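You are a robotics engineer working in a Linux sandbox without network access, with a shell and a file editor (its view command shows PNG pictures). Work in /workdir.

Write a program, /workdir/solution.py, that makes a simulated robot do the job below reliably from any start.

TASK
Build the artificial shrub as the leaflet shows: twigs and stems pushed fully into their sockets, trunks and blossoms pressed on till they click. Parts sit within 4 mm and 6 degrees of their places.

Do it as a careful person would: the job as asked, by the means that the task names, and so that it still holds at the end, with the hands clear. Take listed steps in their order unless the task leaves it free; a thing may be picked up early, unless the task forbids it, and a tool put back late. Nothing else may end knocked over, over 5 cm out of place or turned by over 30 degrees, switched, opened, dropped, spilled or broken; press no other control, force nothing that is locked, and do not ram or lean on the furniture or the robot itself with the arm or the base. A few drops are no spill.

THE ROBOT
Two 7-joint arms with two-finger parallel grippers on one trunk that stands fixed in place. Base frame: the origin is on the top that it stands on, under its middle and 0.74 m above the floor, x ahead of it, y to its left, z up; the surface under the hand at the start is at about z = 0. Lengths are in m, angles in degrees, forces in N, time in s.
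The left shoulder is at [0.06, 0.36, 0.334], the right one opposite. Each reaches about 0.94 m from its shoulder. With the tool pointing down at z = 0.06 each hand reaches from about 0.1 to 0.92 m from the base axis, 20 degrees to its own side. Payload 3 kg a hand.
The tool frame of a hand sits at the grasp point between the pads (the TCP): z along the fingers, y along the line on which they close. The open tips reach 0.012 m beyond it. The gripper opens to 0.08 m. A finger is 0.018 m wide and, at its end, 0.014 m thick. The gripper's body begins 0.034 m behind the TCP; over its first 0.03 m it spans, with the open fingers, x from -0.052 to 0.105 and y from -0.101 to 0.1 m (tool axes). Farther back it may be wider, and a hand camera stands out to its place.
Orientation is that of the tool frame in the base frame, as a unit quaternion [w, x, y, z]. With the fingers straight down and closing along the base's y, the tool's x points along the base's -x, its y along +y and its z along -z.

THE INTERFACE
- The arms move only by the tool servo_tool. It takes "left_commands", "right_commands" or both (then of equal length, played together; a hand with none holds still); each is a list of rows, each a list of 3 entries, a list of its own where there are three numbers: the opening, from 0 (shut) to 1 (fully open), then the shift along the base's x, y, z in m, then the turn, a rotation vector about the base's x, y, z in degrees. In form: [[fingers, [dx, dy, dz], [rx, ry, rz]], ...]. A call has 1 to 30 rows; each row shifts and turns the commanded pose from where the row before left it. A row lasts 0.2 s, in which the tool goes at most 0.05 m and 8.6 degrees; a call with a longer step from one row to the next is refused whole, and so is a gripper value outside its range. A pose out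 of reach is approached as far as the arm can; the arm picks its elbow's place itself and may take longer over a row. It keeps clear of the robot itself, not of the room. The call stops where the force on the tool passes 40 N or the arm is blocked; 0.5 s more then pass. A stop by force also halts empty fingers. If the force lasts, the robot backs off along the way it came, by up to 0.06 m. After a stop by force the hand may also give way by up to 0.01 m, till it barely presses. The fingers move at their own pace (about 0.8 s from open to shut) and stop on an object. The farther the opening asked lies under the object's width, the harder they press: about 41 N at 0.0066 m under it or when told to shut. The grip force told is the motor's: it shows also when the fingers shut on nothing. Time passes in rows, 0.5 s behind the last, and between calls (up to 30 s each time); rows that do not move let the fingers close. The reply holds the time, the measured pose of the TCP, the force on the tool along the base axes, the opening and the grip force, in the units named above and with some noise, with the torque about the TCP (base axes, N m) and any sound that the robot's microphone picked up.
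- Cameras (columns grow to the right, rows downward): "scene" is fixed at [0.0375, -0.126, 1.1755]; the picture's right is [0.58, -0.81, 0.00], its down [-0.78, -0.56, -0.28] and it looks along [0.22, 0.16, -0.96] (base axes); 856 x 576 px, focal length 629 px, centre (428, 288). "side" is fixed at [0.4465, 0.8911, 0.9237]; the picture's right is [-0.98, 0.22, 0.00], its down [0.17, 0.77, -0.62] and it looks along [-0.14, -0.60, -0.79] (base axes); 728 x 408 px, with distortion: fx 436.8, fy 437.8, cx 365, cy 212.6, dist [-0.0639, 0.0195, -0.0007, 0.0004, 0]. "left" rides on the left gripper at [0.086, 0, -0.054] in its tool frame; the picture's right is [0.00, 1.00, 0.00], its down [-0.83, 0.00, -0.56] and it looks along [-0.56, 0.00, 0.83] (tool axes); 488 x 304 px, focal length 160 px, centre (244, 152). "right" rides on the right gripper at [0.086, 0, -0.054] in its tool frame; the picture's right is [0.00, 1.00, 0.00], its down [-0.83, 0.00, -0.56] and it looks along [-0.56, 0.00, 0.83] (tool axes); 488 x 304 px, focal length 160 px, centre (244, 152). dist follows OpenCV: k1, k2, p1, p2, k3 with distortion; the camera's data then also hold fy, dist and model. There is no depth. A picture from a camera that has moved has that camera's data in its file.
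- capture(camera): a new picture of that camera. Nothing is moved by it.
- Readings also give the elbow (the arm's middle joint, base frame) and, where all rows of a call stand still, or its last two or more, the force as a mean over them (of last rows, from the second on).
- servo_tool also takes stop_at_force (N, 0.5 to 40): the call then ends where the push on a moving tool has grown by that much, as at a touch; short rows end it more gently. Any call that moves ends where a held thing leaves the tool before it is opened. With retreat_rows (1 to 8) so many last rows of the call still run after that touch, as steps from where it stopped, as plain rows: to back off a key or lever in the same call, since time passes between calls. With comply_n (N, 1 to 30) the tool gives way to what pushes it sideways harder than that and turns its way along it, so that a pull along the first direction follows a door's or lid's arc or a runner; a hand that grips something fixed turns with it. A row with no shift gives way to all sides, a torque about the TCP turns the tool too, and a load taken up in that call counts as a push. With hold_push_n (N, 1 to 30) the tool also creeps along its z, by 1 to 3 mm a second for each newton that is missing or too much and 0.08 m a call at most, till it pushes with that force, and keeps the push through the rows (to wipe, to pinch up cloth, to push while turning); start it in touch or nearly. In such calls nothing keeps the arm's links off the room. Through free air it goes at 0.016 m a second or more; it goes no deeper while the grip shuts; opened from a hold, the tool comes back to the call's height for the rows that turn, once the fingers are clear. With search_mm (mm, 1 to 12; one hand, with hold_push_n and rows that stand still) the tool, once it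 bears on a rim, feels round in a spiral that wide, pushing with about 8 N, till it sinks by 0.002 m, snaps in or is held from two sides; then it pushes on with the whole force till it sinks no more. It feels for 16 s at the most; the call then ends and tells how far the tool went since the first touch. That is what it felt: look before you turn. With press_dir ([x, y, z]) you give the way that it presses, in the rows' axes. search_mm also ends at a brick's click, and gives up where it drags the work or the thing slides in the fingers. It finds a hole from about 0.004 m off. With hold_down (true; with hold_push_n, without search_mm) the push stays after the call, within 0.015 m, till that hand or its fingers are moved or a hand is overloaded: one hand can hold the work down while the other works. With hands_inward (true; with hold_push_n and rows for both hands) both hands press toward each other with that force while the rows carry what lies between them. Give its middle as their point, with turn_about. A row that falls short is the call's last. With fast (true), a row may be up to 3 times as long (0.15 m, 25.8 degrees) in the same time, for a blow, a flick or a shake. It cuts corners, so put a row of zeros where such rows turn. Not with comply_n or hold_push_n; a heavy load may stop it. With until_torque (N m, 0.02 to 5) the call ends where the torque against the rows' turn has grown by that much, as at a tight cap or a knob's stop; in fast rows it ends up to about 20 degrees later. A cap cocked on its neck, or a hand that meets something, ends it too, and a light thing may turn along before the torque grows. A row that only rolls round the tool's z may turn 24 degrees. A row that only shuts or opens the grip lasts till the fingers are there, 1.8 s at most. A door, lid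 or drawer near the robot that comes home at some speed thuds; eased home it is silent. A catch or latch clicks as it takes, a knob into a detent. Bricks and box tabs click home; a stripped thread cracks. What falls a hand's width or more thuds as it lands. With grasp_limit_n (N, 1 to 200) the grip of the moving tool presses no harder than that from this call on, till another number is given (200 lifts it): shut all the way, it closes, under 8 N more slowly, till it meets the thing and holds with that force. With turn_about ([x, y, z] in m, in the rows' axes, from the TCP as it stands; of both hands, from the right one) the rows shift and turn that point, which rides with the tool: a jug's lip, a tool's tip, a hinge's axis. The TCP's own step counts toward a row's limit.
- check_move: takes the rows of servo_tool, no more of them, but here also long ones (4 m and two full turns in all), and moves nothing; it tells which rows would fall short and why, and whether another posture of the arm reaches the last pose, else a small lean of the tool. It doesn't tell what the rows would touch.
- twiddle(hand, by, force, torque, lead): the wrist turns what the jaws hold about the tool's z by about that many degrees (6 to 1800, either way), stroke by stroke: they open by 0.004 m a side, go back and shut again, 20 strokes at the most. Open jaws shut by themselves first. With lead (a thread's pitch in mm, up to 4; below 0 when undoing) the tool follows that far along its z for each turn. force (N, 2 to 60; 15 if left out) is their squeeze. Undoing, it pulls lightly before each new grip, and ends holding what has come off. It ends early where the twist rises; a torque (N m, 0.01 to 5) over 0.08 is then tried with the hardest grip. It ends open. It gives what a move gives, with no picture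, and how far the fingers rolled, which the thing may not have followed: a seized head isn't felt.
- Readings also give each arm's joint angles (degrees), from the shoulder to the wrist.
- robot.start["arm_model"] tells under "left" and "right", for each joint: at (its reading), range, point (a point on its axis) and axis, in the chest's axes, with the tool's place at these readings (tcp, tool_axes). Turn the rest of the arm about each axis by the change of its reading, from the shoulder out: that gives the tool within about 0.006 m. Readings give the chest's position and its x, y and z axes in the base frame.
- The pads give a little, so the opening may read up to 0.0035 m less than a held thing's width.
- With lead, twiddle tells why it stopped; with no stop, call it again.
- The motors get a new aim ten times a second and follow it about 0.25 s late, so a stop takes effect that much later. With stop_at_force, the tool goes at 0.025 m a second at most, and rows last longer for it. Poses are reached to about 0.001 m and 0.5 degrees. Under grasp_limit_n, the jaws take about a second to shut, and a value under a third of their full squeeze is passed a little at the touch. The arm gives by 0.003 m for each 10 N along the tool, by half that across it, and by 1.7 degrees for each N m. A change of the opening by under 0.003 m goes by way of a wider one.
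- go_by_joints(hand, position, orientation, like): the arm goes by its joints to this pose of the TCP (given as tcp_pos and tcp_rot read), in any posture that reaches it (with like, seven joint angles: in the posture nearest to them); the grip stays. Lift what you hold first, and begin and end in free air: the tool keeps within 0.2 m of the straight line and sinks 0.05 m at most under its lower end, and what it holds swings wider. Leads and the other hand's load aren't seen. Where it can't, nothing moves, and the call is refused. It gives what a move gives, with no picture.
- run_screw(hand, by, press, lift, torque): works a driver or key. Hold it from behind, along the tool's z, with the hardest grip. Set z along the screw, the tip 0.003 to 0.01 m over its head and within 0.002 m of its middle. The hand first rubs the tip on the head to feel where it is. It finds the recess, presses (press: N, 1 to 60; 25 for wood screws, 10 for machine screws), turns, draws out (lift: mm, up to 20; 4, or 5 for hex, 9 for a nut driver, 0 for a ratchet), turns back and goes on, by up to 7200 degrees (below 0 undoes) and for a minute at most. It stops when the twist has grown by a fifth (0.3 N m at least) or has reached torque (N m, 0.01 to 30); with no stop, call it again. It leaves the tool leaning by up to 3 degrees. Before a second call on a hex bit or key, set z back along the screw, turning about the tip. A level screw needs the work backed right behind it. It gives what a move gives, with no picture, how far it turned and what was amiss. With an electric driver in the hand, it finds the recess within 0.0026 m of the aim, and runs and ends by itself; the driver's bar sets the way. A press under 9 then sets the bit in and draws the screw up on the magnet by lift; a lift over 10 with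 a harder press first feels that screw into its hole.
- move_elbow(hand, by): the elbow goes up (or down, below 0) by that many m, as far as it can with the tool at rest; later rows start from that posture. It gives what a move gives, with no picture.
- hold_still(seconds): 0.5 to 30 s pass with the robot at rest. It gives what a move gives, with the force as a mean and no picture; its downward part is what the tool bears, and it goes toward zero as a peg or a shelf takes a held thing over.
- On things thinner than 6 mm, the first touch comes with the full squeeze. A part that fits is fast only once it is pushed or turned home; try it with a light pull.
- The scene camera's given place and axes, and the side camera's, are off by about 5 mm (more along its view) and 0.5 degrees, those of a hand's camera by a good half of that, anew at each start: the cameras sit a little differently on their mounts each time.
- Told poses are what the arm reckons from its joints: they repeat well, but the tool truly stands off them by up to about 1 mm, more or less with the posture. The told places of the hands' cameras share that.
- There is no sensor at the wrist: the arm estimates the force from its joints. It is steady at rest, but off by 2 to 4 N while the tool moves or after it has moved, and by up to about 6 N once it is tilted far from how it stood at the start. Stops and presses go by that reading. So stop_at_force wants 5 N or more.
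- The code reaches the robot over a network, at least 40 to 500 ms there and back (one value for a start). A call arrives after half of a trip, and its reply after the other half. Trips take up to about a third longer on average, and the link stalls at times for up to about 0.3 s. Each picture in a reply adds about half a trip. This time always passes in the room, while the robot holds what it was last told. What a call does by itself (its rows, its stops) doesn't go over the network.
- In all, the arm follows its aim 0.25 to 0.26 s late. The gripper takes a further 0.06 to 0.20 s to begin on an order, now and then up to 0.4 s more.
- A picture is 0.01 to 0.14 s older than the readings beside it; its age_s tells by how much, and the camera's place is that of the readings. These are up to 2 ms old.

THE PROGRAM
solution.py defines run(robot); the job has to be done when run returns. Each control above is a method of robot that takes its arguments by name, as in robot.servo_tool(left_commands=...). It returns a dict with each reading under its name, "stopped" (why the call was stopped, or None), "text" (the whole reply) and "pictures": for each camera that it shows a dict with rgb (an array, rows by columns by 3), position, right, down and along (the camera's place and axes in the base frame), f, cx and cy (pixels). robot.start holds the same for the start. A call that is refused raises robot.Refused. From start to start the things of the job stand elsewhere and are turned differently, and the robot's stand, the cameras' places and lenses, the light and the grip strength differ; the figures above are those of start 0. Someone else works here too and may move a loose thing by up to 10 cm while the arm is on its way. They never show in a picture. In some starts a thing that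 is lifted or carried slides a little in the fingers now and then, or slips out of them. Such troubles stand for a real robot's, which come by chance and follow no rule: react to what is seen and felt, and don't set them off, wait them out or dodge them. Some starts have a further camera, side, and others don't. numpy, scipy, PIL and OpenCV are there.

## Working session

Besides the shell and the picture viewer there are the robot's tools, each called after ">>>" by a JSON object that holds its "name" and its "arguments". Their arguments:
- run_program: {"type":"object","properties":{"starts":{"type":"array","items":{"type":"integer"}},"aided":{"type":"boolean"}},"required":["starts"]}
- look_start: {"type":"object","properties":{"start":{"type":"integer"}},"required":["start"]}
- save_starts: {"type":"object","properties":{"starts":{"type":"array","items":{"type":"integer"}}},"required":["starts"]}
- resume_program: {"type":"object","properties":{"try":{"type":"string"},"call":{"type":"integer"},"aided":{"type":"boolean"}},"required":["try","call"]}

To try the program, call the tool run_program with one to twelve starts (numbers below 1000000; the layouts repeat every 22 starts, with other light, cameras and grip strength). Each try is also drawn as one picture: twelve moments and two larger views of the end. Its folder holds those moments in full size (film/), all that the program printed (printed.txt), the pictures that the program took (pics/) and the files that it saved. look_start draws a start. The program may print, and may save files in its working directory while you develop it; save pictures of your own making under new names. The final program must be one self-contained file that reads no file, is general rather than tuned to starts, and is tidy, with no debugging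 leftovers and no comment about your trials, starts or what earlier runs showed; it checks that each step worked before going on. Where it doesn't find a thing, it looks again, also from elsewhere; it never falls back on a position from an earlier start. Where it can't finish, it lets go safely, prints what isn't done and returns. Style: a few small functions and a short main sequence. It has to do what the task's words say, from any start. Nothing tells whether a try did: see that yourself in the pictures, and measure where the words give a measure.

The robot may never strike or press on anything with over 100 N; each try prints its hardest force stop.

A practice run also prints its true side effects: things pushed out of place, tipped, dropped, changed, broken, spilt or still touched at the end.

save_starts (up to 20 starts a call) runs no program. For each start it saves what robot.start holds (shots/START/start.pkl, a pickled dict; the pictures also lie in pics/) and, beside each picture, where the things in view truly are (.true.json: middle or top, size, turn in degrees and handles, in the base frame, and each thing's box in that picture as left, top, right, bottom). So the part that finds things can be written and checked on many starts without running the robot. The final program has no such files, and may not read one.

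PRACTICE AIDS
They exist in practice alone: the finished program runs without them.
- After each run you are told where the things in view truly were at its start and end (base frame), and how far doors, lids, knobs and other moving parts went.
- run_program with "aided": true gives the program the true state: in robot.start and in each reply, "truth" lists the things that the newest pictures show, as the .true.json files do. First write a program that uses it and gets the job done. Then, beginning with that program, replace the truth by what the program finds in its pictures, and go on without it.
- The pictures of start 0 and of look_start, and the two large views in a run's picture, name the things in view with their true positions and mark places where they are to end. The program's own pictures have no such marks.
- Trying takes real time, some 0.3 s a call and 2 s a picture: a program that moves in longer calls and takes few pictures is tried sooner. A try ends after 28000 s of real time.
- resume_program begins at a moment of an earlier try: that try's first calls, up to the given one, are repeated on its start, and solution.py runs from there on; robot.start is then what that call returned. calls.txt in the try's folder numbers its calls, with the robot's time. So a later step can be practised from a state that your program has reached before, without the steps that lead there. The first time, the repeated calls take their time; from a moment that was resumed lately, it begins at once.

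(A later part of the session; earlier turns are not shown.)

View /workdir/runs/082_start19/film.png

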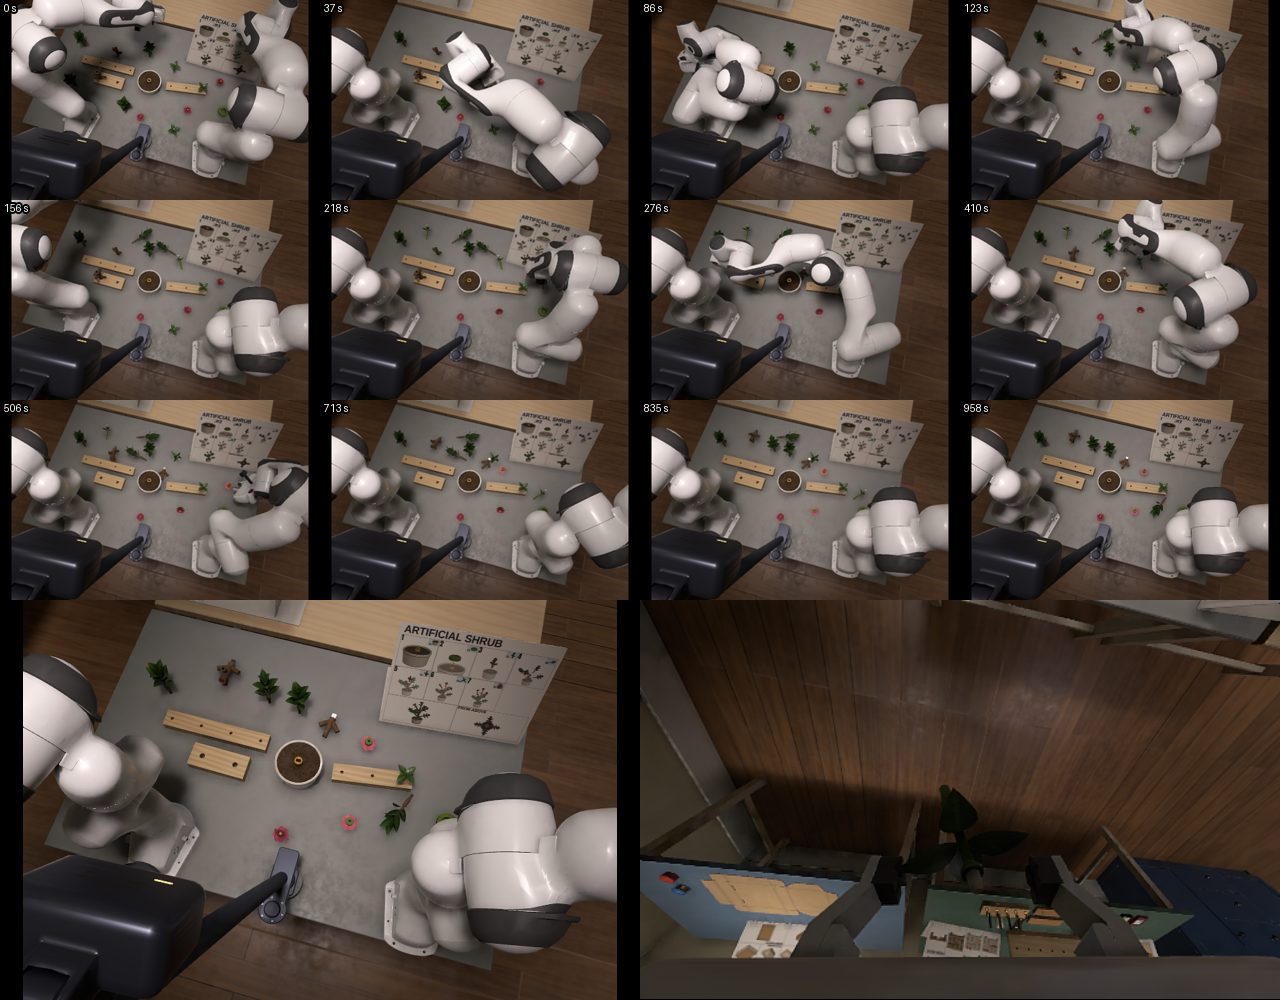

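```bash
cd /workdir && ls && wc -l src/*
```

```text
dev
old
pics
runs
shots
solution.py
src
start0
tmp
  135 src/1_geometry.py
  110 src/2_parts.py
  375 src/3_arms.py
  215 src/4_vision.py
  182 src/5_finding.py
  185 src/6_cell.py
  203 src/7_planning.py
  324 src/8_job.py
 1729 total
```

```bash
cd /workdir && cat src/6_cell.py
```

```text
# ---------------------------------------------------------------- looking round

PARK = np.array([-80.0, -20, 0, 115, 0, 85, 0])
SURVEY = (0.55, 0.1), (0.36, 0.1), (0.17, 0.1), (0.36, 0.34), (0.55, 0.34), (0.55, 0.58), (0.36, 0.58), (0.17, 0.62)
ABOVE_ALL = 0.265
DIRECTIONS = np.array([(turn(Z, heading) @ turn(Y, -rise))[:3, 0] for rise in (48, 60, 72, 84) for heading in range(0, 360, 20)])
# How far a thing may be off, in mm and degrees: one that stands on the table, one that only slides on it, one in its seat.
STANDING = (4, 4, 0.01), (0.001, 0.001, 4)
SLIDING = (4, 4, 0.01), (0.001, 0.001, 0.2)
SEATED = (0.5, 0.5, 1), (3, 3, 5)


def aimed(eye, target, roll):
    """Pose of a camera at the eye that looks at the target."""
    along = unit(target - eye)
    right = unit(np.cross(along, Z + 0.001 * X))
    pose = shift(*eye)
    pose[:3, :3] = np.c_[right, np.cross(along, right), along]
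    return pose @ turn(Z, roll)


def turn_to_slot(planter, views):
    """Turn the planter till its slot runs the way that the edges on the boss do, and covers the dark patch there."""
    def light(pose):
        slot = carry(pose, fill(SLOT, 0.001))[None]
        return sum(sample(view.logs(), view.project(slot)[0]).mean() for view in views)

    grid, vote = np.mgrid[-0.012:0.012:0.00025, -0.012:0.012:0.00025], 0
    top = carry(planter.at(), np.dstack([*grid, np.full(grid[0].shape, SLOT[0, 2])]))
    for view in views:
        patch = cv2.GaussianBlur(sample(np.exp(view.logs()), view.project(top)[0]).mean(2), (0, 0), 2)
        slopes = np.dstack(np.gradient(patch))[np.hypot(*grid) < 0.009] @ (1, 1j)
        accord = np.average(np.exp(4j * np.angle(slopes)), weights=abs(slopes) ** 2 + 1e-9)
        vote += accord * abs(accord) ** 5
    planter.local = min((planter.local @ turn(Z, np.degrees(np.angle(vote)) / 4 + spin) for spin in (0, 90)), key=light)
    log('slot', np.degrees(np.arctan2(*planter.local[1::-1, 0])))  #dbg


class Cell:
    """The robot and all that it knows of the things on its table."""

    def __init__(self, robot):
        self.robot, self.things, self.views, self.cleared = robot, [], [], False
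        self.arms = [Arm(robot, 'left'), Arm(robot, 'right')]

    def other(self, arm):
        return self.arms[arm is self.arms[0]]

    def all(self, kind):
        return [thing for thing in self.things if thing.kind == kind]

    def planter(self):
        return self.all('planter')[0]

    def loose(self, *kinds):
        return [thing for thing in self.things if thing.kind in kinds and not thing.parent]

    def parts_near(self, thing, reach):
        """The other loose parts round a thing, the nearest first."""
        distances = {part: np.linalg.norm(part.middle() - thing.middle()) for part in self.loose(*PARTS) if part is not thing}
        return [part for part in sorted(distances, key=distances.get) if distances[part] < reach]

    def missing(self, kinds):
        return [kind for kind in kinds for _ in range(STOCK[kind] - len(self.all(kind)))]

    def obstacles(self, arm, without=(), also=(), floor=0.0, dared=0.0, other_stays=False):
        """What the arm has to keep clear of. The other arm counts as parked, unless it stays or holds something."""
        other = self.other(arm)
        clouds = [thing.cloud(padded=not dared) for thing in self.things if thing not in (*without, arm.load)]
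        clouds += [thing.cloud() for thing in also]
        balls = other.all_balls(other.joints if other_stays or other.load else PARK, berth=BERTH - 0.004)
        return Obstacles(np.vstack(clouds + [-Z]), np.vstack([POLE + (0, 0, 0, 0.009), balls]), floor, dared)

    def snap(self, arm):
        reply = self.robot.capture(camera=arm.name)
        view = View(reply['pictures'][arm.name], arm, self.arms)
        keep(self, view, reply)  #dbg
        return view

    def park(self, arm):
        """Fold an empty arm out of the way. Its hand keeps up, clear of what may have fallen on the table."""
        if not arm.load and np.abs(arm.joints - PARK).max() > 12:
            balls = placed(arm.pose, arm.own_balls())
            floor = np.clip((balls[:, 2] - balls[:, 3]).min() - 0.03, 0, 0.12) if self.things else ABOVE_ALL
            arm.travel(PARK, self.obstacles(arm, floor=floor, other_stays=True))

    def look_from(self, arm, eyes, target, obstacles, dip=14):
        """A view of the target from the first of the eyes that the hand's camera gets to, or None."""
        patience = 4
        for eye in eyes:
            poses = [aimed(eye, target, roll) @ turn(X, -dip) @ inverse(arm.camera.local) for roll in range(0, 360, 45)]
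            plan = cheapest(arm.plan([pose], arm.own_balls(), obstacles, 0.012) for pose in poses) if patience else None
            if plan:
                try:
                    arm.travel(plan.posture, obstacles, effort=300)
                    return self.snap(arm)
                except NoWay:
                    log('  look: no way')  #dbg
                    patience -= 1
        return None

    def look_round(self, target, distance):
        """Views of a place from above and from different sides, by each hand."""
        views = []
        for arm in self.arms[::-1]:
            self.park(self.other(arm))
            obstacles, directions = self.obstacles(arm), DIRECTIONS
            for _ in range(3):
                directions = sorted(directions, key=lambda d: angle(d, arm.camera.at()[:3, 3] - target))
                views.append(self.look_from(arm, [target + distance * d for d in directions], target, obstacles))
                directions = [d for d in directions if angle(d, arm.camera.at()[:3, 3] - target) > 45]
        return list(filter(None, views))

    def fly_over(self):
        """Views of the whole table from above, each time from somewhat different places."""
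        self.views, stray = [], 0.05 if self.things else 0.02
        for arm in self.arms:
            if not self.things:
                arm.glide(shift(z=max(ABOVE_ALL + 0.095 - arm.pose[2, 3], 0)) @ arm.pose)
            elif arm.pose[2, 3] < ABOVE_ALL + 0.095:
                self.park(arm)
        for arm in self.arms:
            self.park(self.other(arm))
            side, views, obstacles = np.sign(arm.shoulder[1]), [], self.obstacles(arm, floor=ABOVE_ALL)
            for x, y in SURVEY[::int(side)] + RANDOM.uniform(-stray, stray, (len(SURVEY), 2)):
                target = np.array([0.6 * x + 0.13, side * (0.7 * y + 0.1), 0])
                views.append(self.look_from(arm, [np.array([x, side * y, z]) for z in (0.41, 0.5)], target, obstacles, 0))
            if not any(views):
                raise Trouble(f'the {arm.name} hand gets no view of the table')
            self.views += filter(None, views)
            arm.grey = np.median(np.vstack([view.table_logs() for view in views if view]), axis=0)

    def find(self, *kinds, least_share=CLEAR):
        if self.missing(kinds):
            self.things += Volume(self.views, self.things).pick_out(self.missing(kinds), least_share)

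    def find_planter(self):
        """Find the planter. If it was moved, what is built on it has moved along."""
        if not self.all('planter'):
            self.find('planter')
            if not self.all('planter'):
                raise Trouble('the planter is not to be seen')
            return self.calibrate(self.views, (7, 5, 4, 3, 2))
        planter = self.planter()
        if settle(nearest(self.views, planter), planter, self.things, spread=SLIDING) < FAIR:
            moved = Volume(self.views, []).best_shift(planter.with_riders(self.things)) @ planter.local
            settle(nearest(self.views, planter), planter, self.things, [moved @ turn(Z, spin) for spin in (0, 15, -15, 30, -30)], STANDING)

    def calibrate(self, views, reaches):
        """Find how the cameras sit on the hands, from how the things look in the views."""
        free = {thing: STANDING if thing.stands() else (3, 5) for thing in self.loose(*STOCK) if thing.kind != 'leaflet'}
        share = fit(views, list(free), self.things, {**free, **{arm.camera: (5, 0.4) for arm in self.arms}}, reaches)
        log('calibrated %.2f' % share, *[(arm.camera.local[:3, 3] * 1000).round(1) for arm in self.arms])  #dbg

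    def check_seats(self):
        """Note which parts have come out of their seats, in part or altogether."""
        for thing in [thing for thing in self.things if thing.seat]:
            before = thing.local
            share = settle(nearest(self.views, thing), thing, self.things, spins_of(thing), SEATED)
            log('  seat', thing.kind, '%.2f' % share, (twist_of(inverse(thing.home) @ thing.local) * ([1000] * 3 + [57] * 3)).round(1))  #dbg
            if share > CLEAR and thing.kind in LEAFY and not is_near(thing.local, thing.home) and thing.with_riders(self.things) == [thing]:
                thing.loosen()
            elif share < PLAIN and thing in self.things and (strays := Volume(self.views, self.things).pick_out([thing.kind], FAIR)):
                self.things = [other for other in self.things if other not in thing.with_riders(self.things)] + strays
            elif share < CLEAR or thing.kind not in LEAFY:
                thing.local = before

    def survey(self):
        """Look over the table: check what is known, and find what is not."""
        self.fly_over()
        self.find_planter()
        for thing in self.loose(*STOCK.keys() - {'planter', 'leaflet'}):
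            if settle(nearest(self.views, thing), thing, self.things, spread=STANDING if thing.stands() else (4, 6)) < CLEAR:
                self.things.remove(thing)
        self.check_seats()
        for least_share in (CLEAR, FAIR, FAIR):
            self.find('twig', 'ring', 'stem', 'blossom', least_share=least_share)
            self.find('twig block', 'stem block', 'trunk block', 'lower', 'upper', 'leaflet', least_share=least_share)
        if open_seats(self.things, 'lower'):
            planter = self.planter()
            close = self.look_round(carry(planter.at(), SLOT.mean(0)), 0.17)
            self.calibrate(self.views + close, (3, 2, 2))
            turn_to_slot(planter, close)
```

```bash
cd /workdir && cat src/8_job.py
```

```text
# ---------------------------------------------------------------- handling

SQUEEZE = {'ring': 15, 'lower': 40, 'twig': 40, 'upper': 40, 'stem': 40, 'blossom': 20}
# The hardest push on a part on its way in, and at its seat.
PUSH = {'ring': (4.5, 4.5), 'lower': (10, 22), 'twig': (4.5, 4.5), 'upper': (10, 22), 'stem': (4.5, 4.5), 'blossom': (4.5, 8)}
CLICKING = 'lower', 'upper', 'blossom'
# Offsets at which a joint is tried: in mm toward the hand's camera and across, and a turn in degrees.
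PROBES = ((0, 0, 0), (1.2, 0, 0), (-1.2, 0, 0), (0, 1.1, 0), (0, -1.1, 0), (0.6, 0, 2.5), (-0.6, 0, -2.5), (2.4, 0, 0),
          (-2.4, 0, 0), (1.4, 1.6, 0), (-1.4, -1.6, 0), (1.4, -1.6, 0), (-1.4, 1.6, 0))
# How far, in mm and degrees, each thing may be off its place on the shrub, and a part off its place in the fingers.
LEEWAY = {'planter': ((1, 1, 0.01), (0.01, 0.01, 0.2)), 'lower': (0.15, 0.15), 'upper': (0.15, 0.15), 'stem': (0.3, 3)}
IN_HAND = (0.2, 0.2, 0.2), (0.5, 1, 1)
# How a part may have slid in the fingers, in the tool frame.
SLIDES = ([turn(Y, degrees) for degrees in (12, -12, 25, -25, 40, -40)]
          + [shift(x, 0, z) for x, z in ((0, 0.007), (0, 0.014), (0, -0.007), (0.007, 0), (-0.007, 0))])


def look_at_loose(cell, views, thing):
    if settle(views, thing, cell.things, spread=((2, 2, 0.3), (0.5, 0.5, 3)) if thing.stands() else (1.5, 2)) < FAINT:
        raise Trouble(f'the {thing.kind} is not where it was')
    check(cell, thing, 'loose')  #dbg


def look_at_load(cell, arm, may_hide=False):
    """A view of the load, which may have slid in the fingers or out of them.

    Petals show a pose only roughly, so a blossom that has slid has to be taken afresh before it is put on.
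    """
    view, thing = cell.snap(arm), arm.load
    before, thing.local, arm.grip.local = thing.local, arm.held(), np.eye(4)
    guesses = [slide @ thing.local for slide in SLIDES] + [thing.local @ shift(z=z) for z in (0.007, 0.013)]
    unmoved = fit([view], [thing], cell.things, {thing: IN_HAND}, (3, 2), with_slack=False)
    share = settle([view], thing, cell.things, guesses + spins_of(thing)[:4], (2, 3), enough=0.38)
    log('  in hand', (twist_of(thing.local @ inverse(before)) * ([1000] * 3 + [57] * 3)).round(1), '%.2f -> %.2f' % (unmoved, share))  #dbg
    check(cell, thing, 'held')  #dbg
    if share < max(unmoved + 0.1, PLAIN) or thing.kind == 'blossom' and is_near(thing.local, before):
        thing.local = before
    elif thing.kind == 'blossom' and not may_hide:
        raise Trouble('the blossom has slid in the fingers')
    if arm.width < 0.003 or max(unmoved, share) < PLAIN and not may_hide:
        raise Trouble(f'the {thing.kind} is not in the fingers as it was')
    return view


def look_at_seated(cell, arm, thing):
    share = settle([cell.snap(arm)], thing, cell.things, spins_of(thing), SEATED)
    log('  seated %.2f' % share, (twist_of(inverse(thing.home) @ thing.local) * ([1000] * 3 + [57] * 3)).round(1))  #dbg
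    check(cell, thing, 'seated')  #dbg
    if share < FAINT or not is_near(thing.local, thing.home):
        thing.local = thing.home
        raise Trouble(f'the {thing.kind} is not seen in its seat')


def pick_up(cell, pick):
    """Take a part from where it stands, or from the other hand."""
    _, thing, arm, grasp, posture, _ = pick
    other = cell.other(arm)
    log('PICK', thing.kind, thing.at()[:3, 3].round(3), arm.name, 'tilt %.0f' % np.degrees(np.arctan2(-grasp.pose[2, 0], -grasp.pose[2, 2])), 'h %.0f' % (1000 * grasp.pose[2, 3]), 'cost %.1f' % pick.cost, pick.seat and pick.seat.at()[:3, 2].round(1))  #dbg
    cell.park(other)
    arm.set_fingers(grasp.width + grasp.extra)
    thing.tried.append((arm, grasp))
    arm.travel(posture, cell.obstacles(arm))
    views = [cell.snap(arm)]
    look_at_loose(cell, views, thing)
    arm.glide(backed(thing.at() @ grasp.pose, 0.04))
    arm.glide(thing.at() @ grasp.pose, 0.012)
    look_at_loose(cell, views + [cell.snap(arm)], thing)
    arm.set_fingers(0, grasp_limit_n=SQUEEZE[thing.kind])
    log('  width', arm.width, 'F', arm.force)  #dbg
    if not grasp.width / 2 < arm.width < grasp.width + 0.005:
        raise Trouble(f'the fingers did not close on the {thing.kind} as they should')
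    lifted, held = way_up(thing) @ arm.at(), inverse(arm.at()) @ thing.at()
    thing.local = shift(y=-(held @ grasp.pose)[1, 3]) @ held
    thing.parent, thing.sunk, arm.load, arm.grip.local = arm.grip, 0, thing, np.eye(4)
    if other.load:
        let_go(other)
        cell.park(other)
    else:
        arm.glide(lifted, 0.008)
        arm.glide(backed(lifted, APPROACH), 0.02)
    look_at_load(cell, arm, may_hide=not pick.seat)


def let_go(arm):
    """Open the fingers and draw the hand back."""
    if arm.load and arm.load.parent is arm.grip:
        arm.load.loosen()
    arm.load = None
    arm.set_fingers(arm.width + EXTRA_OPENING)
    arm.glide(backed(arm.at(), APPROACH), 0.015)


def measure(cell, views, arm, seat):
    """Find where the load and its seat are."""
    hosts = [frame for frame, _ in seat.parent.chain()]
    free = {arm.grip: IN_HAND, **{host: LEEWAY[host.kind] for host in hosts}}
    share = fit(views, [arm.load] + hosts, cell.things, free, (4, 3, 2, 2))
    offset = inverse(seat.at()) @ arm.load.at()  #dbg
    log('  measured %.2f' % share, (offset[:3, 3] * 1000).round(1), 'tilt %.1f' % angle(offset[:3, 2], Z), 'grip', (twist_of(arm.grip.local) * ([1000] * 3 + [57] * 3)).round(1))  #dbg
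    check(cell, arm.load, 'measured', views, seat.parent)  #dbg
    if share < PLAIN:
        raise Trouble(f'the {arm.load.kind} and its seat are not seen well')


def height_over(seat, thing):
    return (inverse(seat.at()) @ thing.at())[2, 3]


def push(arm, seat):
    """Push the load along its seat's axis, step by step, till it clicks or stops. Tells whether it stopped at the bottom."""
    kind, inward, force_before = arm.load.kind, -seat.at()[:3, 2], arm.force
    told = height_over(seat, arm.load) - arm.lag() @ inward
    goals = np.r_[JOINTS[kind].depth - 0.001:0.004:-0.002, 0.003:-0.012:-0.0015]
    for goal in goals[goals < told]:
        arm.servo(inward * (told - goal), rows=int((told - goal) / 0.0025) + 1)
        told, height = goal, height_over(seat, arm.load)
        log('    push to %.1f F %.1f lag %.1f' % (height * 1000, (force_before - arm.force) @ inward, 1000 * arm.lag() @ inward))  #dbg
        if max((force_before - arm.force) @ inward, STIFFNESS * arm.lag() @ inward) > PUSH[kind][int(height < 0.004)]:
            return abs(height) < 0.004
        if arm.clicked or height < -0.004:
            break
    return False


def press_home(arm, seat):
    """Push the load into its seat. Tells whether it went all the way, and clicked if it should.

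    A part that leans does not click. It straightens in its seat when the fingers let it loose for a moment.
    """
    kind, arm.clicked = arm.load.kind, False
    at_bottom = push(arm, seat)
    log('  ended at %.1f' % (height_over(seat, arm.load) * 1000), at_bottom, arm.clicked)  #dbg
    if at_bottom and kind in CLICKING and not arm.clicked:
        arm.servo(-arm.lag())
        arm.set_fingers(arm.width + 0.006)
        arm.set_fingers(0, grasp_limit_n=SQUEEZE[kind])
        log('    regripped', arm.width, arm.clicked)  #dbg
        push(arm, seat)
    return arm.clicked if kind in CLICKING else at_bottom


def draw_back(arm, seat):
    """Draw the load out of its seat. If it clicks in just then, it is pushed back; tells whether that was so."""
    pressed, way = arm.at(), JOINTS[arm.load.kind].depth + 0.005 - height_over(seat, arm.load)
    arm.glide(shift(*seat.at()[:3, 2] * way) @ pressed, 0.004)
    if arm.clicked:
        arm.glide(pressed, 0.004)
    return arm.clicked


def put_in(cell, arm, seat):
    """Bring the load to its seat, line it up by sight, and push it home; feel round for the hole if it is missed."""
    thing, depth, obstacles = arm.load, JOINTS[arm.load.kind].depth, cell.obstacles(arm)
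    plan = place_plan(arm, thing.kind, seat, Grasp(inverse(arm.held()), arm.width), obstacles, MARGIN - 0.003)
    if not plan:
        raise Trouble(f'the {thing.kind} cannot be brought to its seat as it is held')

    def line_up(gap, probe=(0, 0, 0)):
        pose = seat.at() @ turn(Z, plan.tag + probe[2]) @ shift(z=depth + gap)
        toward_camera = np.degrees(np.arctan2(*carry(inverse(pose), arm.camera.at()[:3, 3])[1::-1]))
        arm.glide(pose @ shift(*carry(turn(Z, toward_camera), (*probe[:2], 0)) / 1000) @ inverse(arm.held()), 0.012)

    arm.travel(plan.posture, obstacles)
    views = [look_at_load(cell, arm)]
    if settle(views, cell.planter(), cell.things, spread=SLIDING, enough=0) < PLAIN:
        raise Trouble('the planter is not where it was')
    for gap in (0.012, 0.004):
        measure(cell, views, arm, seat)
        line_up(gap)
        views.append(cell.snap(arm))
    for probe in PROBES:
        measure(cell, views, arm, seat)
        line_up(0.003, probe)
        if press_home(arm, seat) or draw_back(arm, seat):
            thing.mount(seat, plan.tag)
            let_go(arm)
            return look_at_seated(cell, arm, thing)
        views = [look_at_load(cell, arm)]
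    line_up(RUN_UP)
    raise Trouble(f'the {thing.kind} does not go home')


def set_aside(cell, arm, suits=lambda thing: True):
    """Set the load down on a free spot of the table, one that suits if there is any."""
    thing, plans = arm.load, list(itertools.islice(aside_plans(cell, arm), 12))
    if not plans:
        raise Trouble(f'there is no place to set the {thing.kind} down')
    plan = next((plan for plan in plans if suits(Thing(thing.kind, plan.tag @ arm.held()))), plans[0])
    log('ASIDE', thing.kind, (plan.tag @ arm.held())[:3, 2:].T.round(3).tolist(), len(plans))  #dbg
    arm.travel(plan.posture, cell.obstacles(arm))
    arm.glide(shift(z=RUN_UP - 0.005) @ plan.tag)
    arm.servo((plan.tag[2, 3] - 0.001 - arm.pose[2, 3]) * Z, rows=12, stop_at_force=8)
    arm.servo(-arm.lag())
    thing.tried, thing.moves = [], thing.moves + 1
    let_go(arm)
    look_at_loose(cell, [cell.snap(arm)], thing)


def hand_over(cell, giver):
    """Pass the load to the other hand, which takes it by its top. Returns that hand's arm."""
    thing, taker = giver.load, cell.other(giver)
    for plan in offer_plans(cell, giver)[:5]:
        giver.travel(plan.posture, cell.obstacles(giver))
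        look_at_load(cell, giver, may_hide=True)
        if pick := easiest_pick(cell, thing, BY_TOP[:2], [taker]):
            pick_up(cell, pick)
            return taker
    raise Trouble(f'the {thing.kind} cannot be passed to the other hand')


def move_on(cell, thing, suits=lambda thing: True, find_pick=any_pick, waiting=()):
    """Take a loose part, after any that are in its way, and stand it on a free spot. Tells whether it could be got at.

    A part that has to change hands on the way goes straight to its seat if it is its turn.
    """
    while not (pick := find_pick(cell, thing)):
        neighbour = in_the_way(cell, thing, find_pick)
        if not neighbour or neighbour in waiting or not move_on(cell, neighbour, waiting=(*waiting, thing)):
            return False
        waiting = (*waiting, neighbour)
    pick_up(cell, pick)
    by_foot = pick.grasp.pose[2, 3] < HANDLES['top'][thing.kind][0][0] - 0.01
    arm = hand_over(cell, pick.arm) if by_foot else pick.arm
    if by_foot and thing.kind == still_to_do(cell)[0] and (seat := seat_for(cell, arm)):
        put_in(cell, arm, seat)
    else:
        set_aside(cell, arm, suits)
    return True


# ---------------------------------------------------------------- the job

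SETBACKS = 16


def make_way(cell, wanted):
    """Give a part that cannot be taken straight to its seat a better place, or else one that stands by the planter."""
    def suits(moved):
        return moved.kind != wanted[0].kind or choose(cell, [moved], BY_TOP[:2])

    near = cell.parts_near(cell.planter(), 0.2) * any(easiest_pick(cell, thing, BY_TOP) is not None for thing in wanted)
    for thing in sorted(dict.fromkeys(wanted + near), key=lambda thing: thing.moves):
        if thing.moves < 5 and move_on(cell, thing, suits):
            return
    for thing in wanted:
        thing.tried = []
    if not any(move_on(cell, thing, suits, pinch_pick) for thing in wanted):
        raise Trouble(f'no {wanted[0].kind} can be got at')


def add_part(cell, kind):
    """Put the next part of this kind on the shrub, or do what has to come before that."""
    if kind == 'twig' and not cell.cleared:
        for thing in cell.parts_near(cell.planter(), 0.32):
            if is_hemmed_in(cell, thing):
                move_on(cell, thing)
        cell.cleared = True
    fallen = [thing for thing in cell.loose(kind) if angle(thing.at()[:3, 2], Z) > 30]
    parts = fallen or cell.loose(kind)
    if not parts:
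        raise Trouble(f'no loose {kind} is to be seen')
    pick = choose(cell, parts)
    if not pick:
        return make_way(cell, parts)
    pick_up(cell, pick)
    put_in(cell, pick.arm, pick.seat)


def empty_hands(cell):
    """Set down what the hands still hold, and open fingers that have closed on something else."""
    for arm in sorted(cell.arms, key=lambda arm: bool(arm.load)):
        if arm.load and arm.set_fingers(0, stop_at_force=40)['stopped']:
            arm.set_fingers(0, stop_at_force=40)
        if arm.load and arm.width > 0.003:
            cell.park(cell.other(arm))
            set_aside(cell, arm)
        elif arm.load:
            cell.things.remove(arm.load)
            arm.load = None
            arm.set_fingers(EXTRA_OPENING)
        elif not arm.opening:
            let_go(arm)


def still_to_do(cell):
    """The kinds of the parts that the shrub lacks, in the leaflet's order."""
    return [ghost.kind for ghost in yet_to_come(cell.things)] if cell.things else list(PARTS)


def build(cell):
    """Go through the leaflet's steps. Look over everything before that, after it, and after each setback."""
    for setbacks in range(SETBACKS):
        try:
            empty_hands(cell)
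            cell.survey()
            if not still_to_do(cell):
                return
            if setbacks < 2 and (missing := cell.missing([*PARTS, 'leaflet'])):
                raise Trouble(f'no {missing[0]} is to be seen')
            for _ in range(30):
                if still_to_do(cell):
                    checkpoint(cell)  #dbg
                    add_part(cell, still_to_do(cell)[0])
        except Trouble as trouble:
            print(f'Setback: {trouble}.')


def stand_clear(cell):
    try:
        empty_hands(cell)
        for arm in sorted(cell.arms, key=lambda arm: arm.pose[2, 3]):
            cell.park(arm)
    except Trouble as trouble:
        print(f'The hands stay where they are: {trouble}.')
        for arm in cell.arms:
            arm.set_fingers(arm.width + EXTRA_OPENING, stop_at_force=40)


def run(robot):
    cell = Cell(robot)  #final
    cell = restore(robot)  #dbg
    build(cell)
    stand_clear(cell)
    print(f'Not put on: {", ".join(still_to_do(cell))}.' if still_to_do(cell) else 'The shrub is built.')
```

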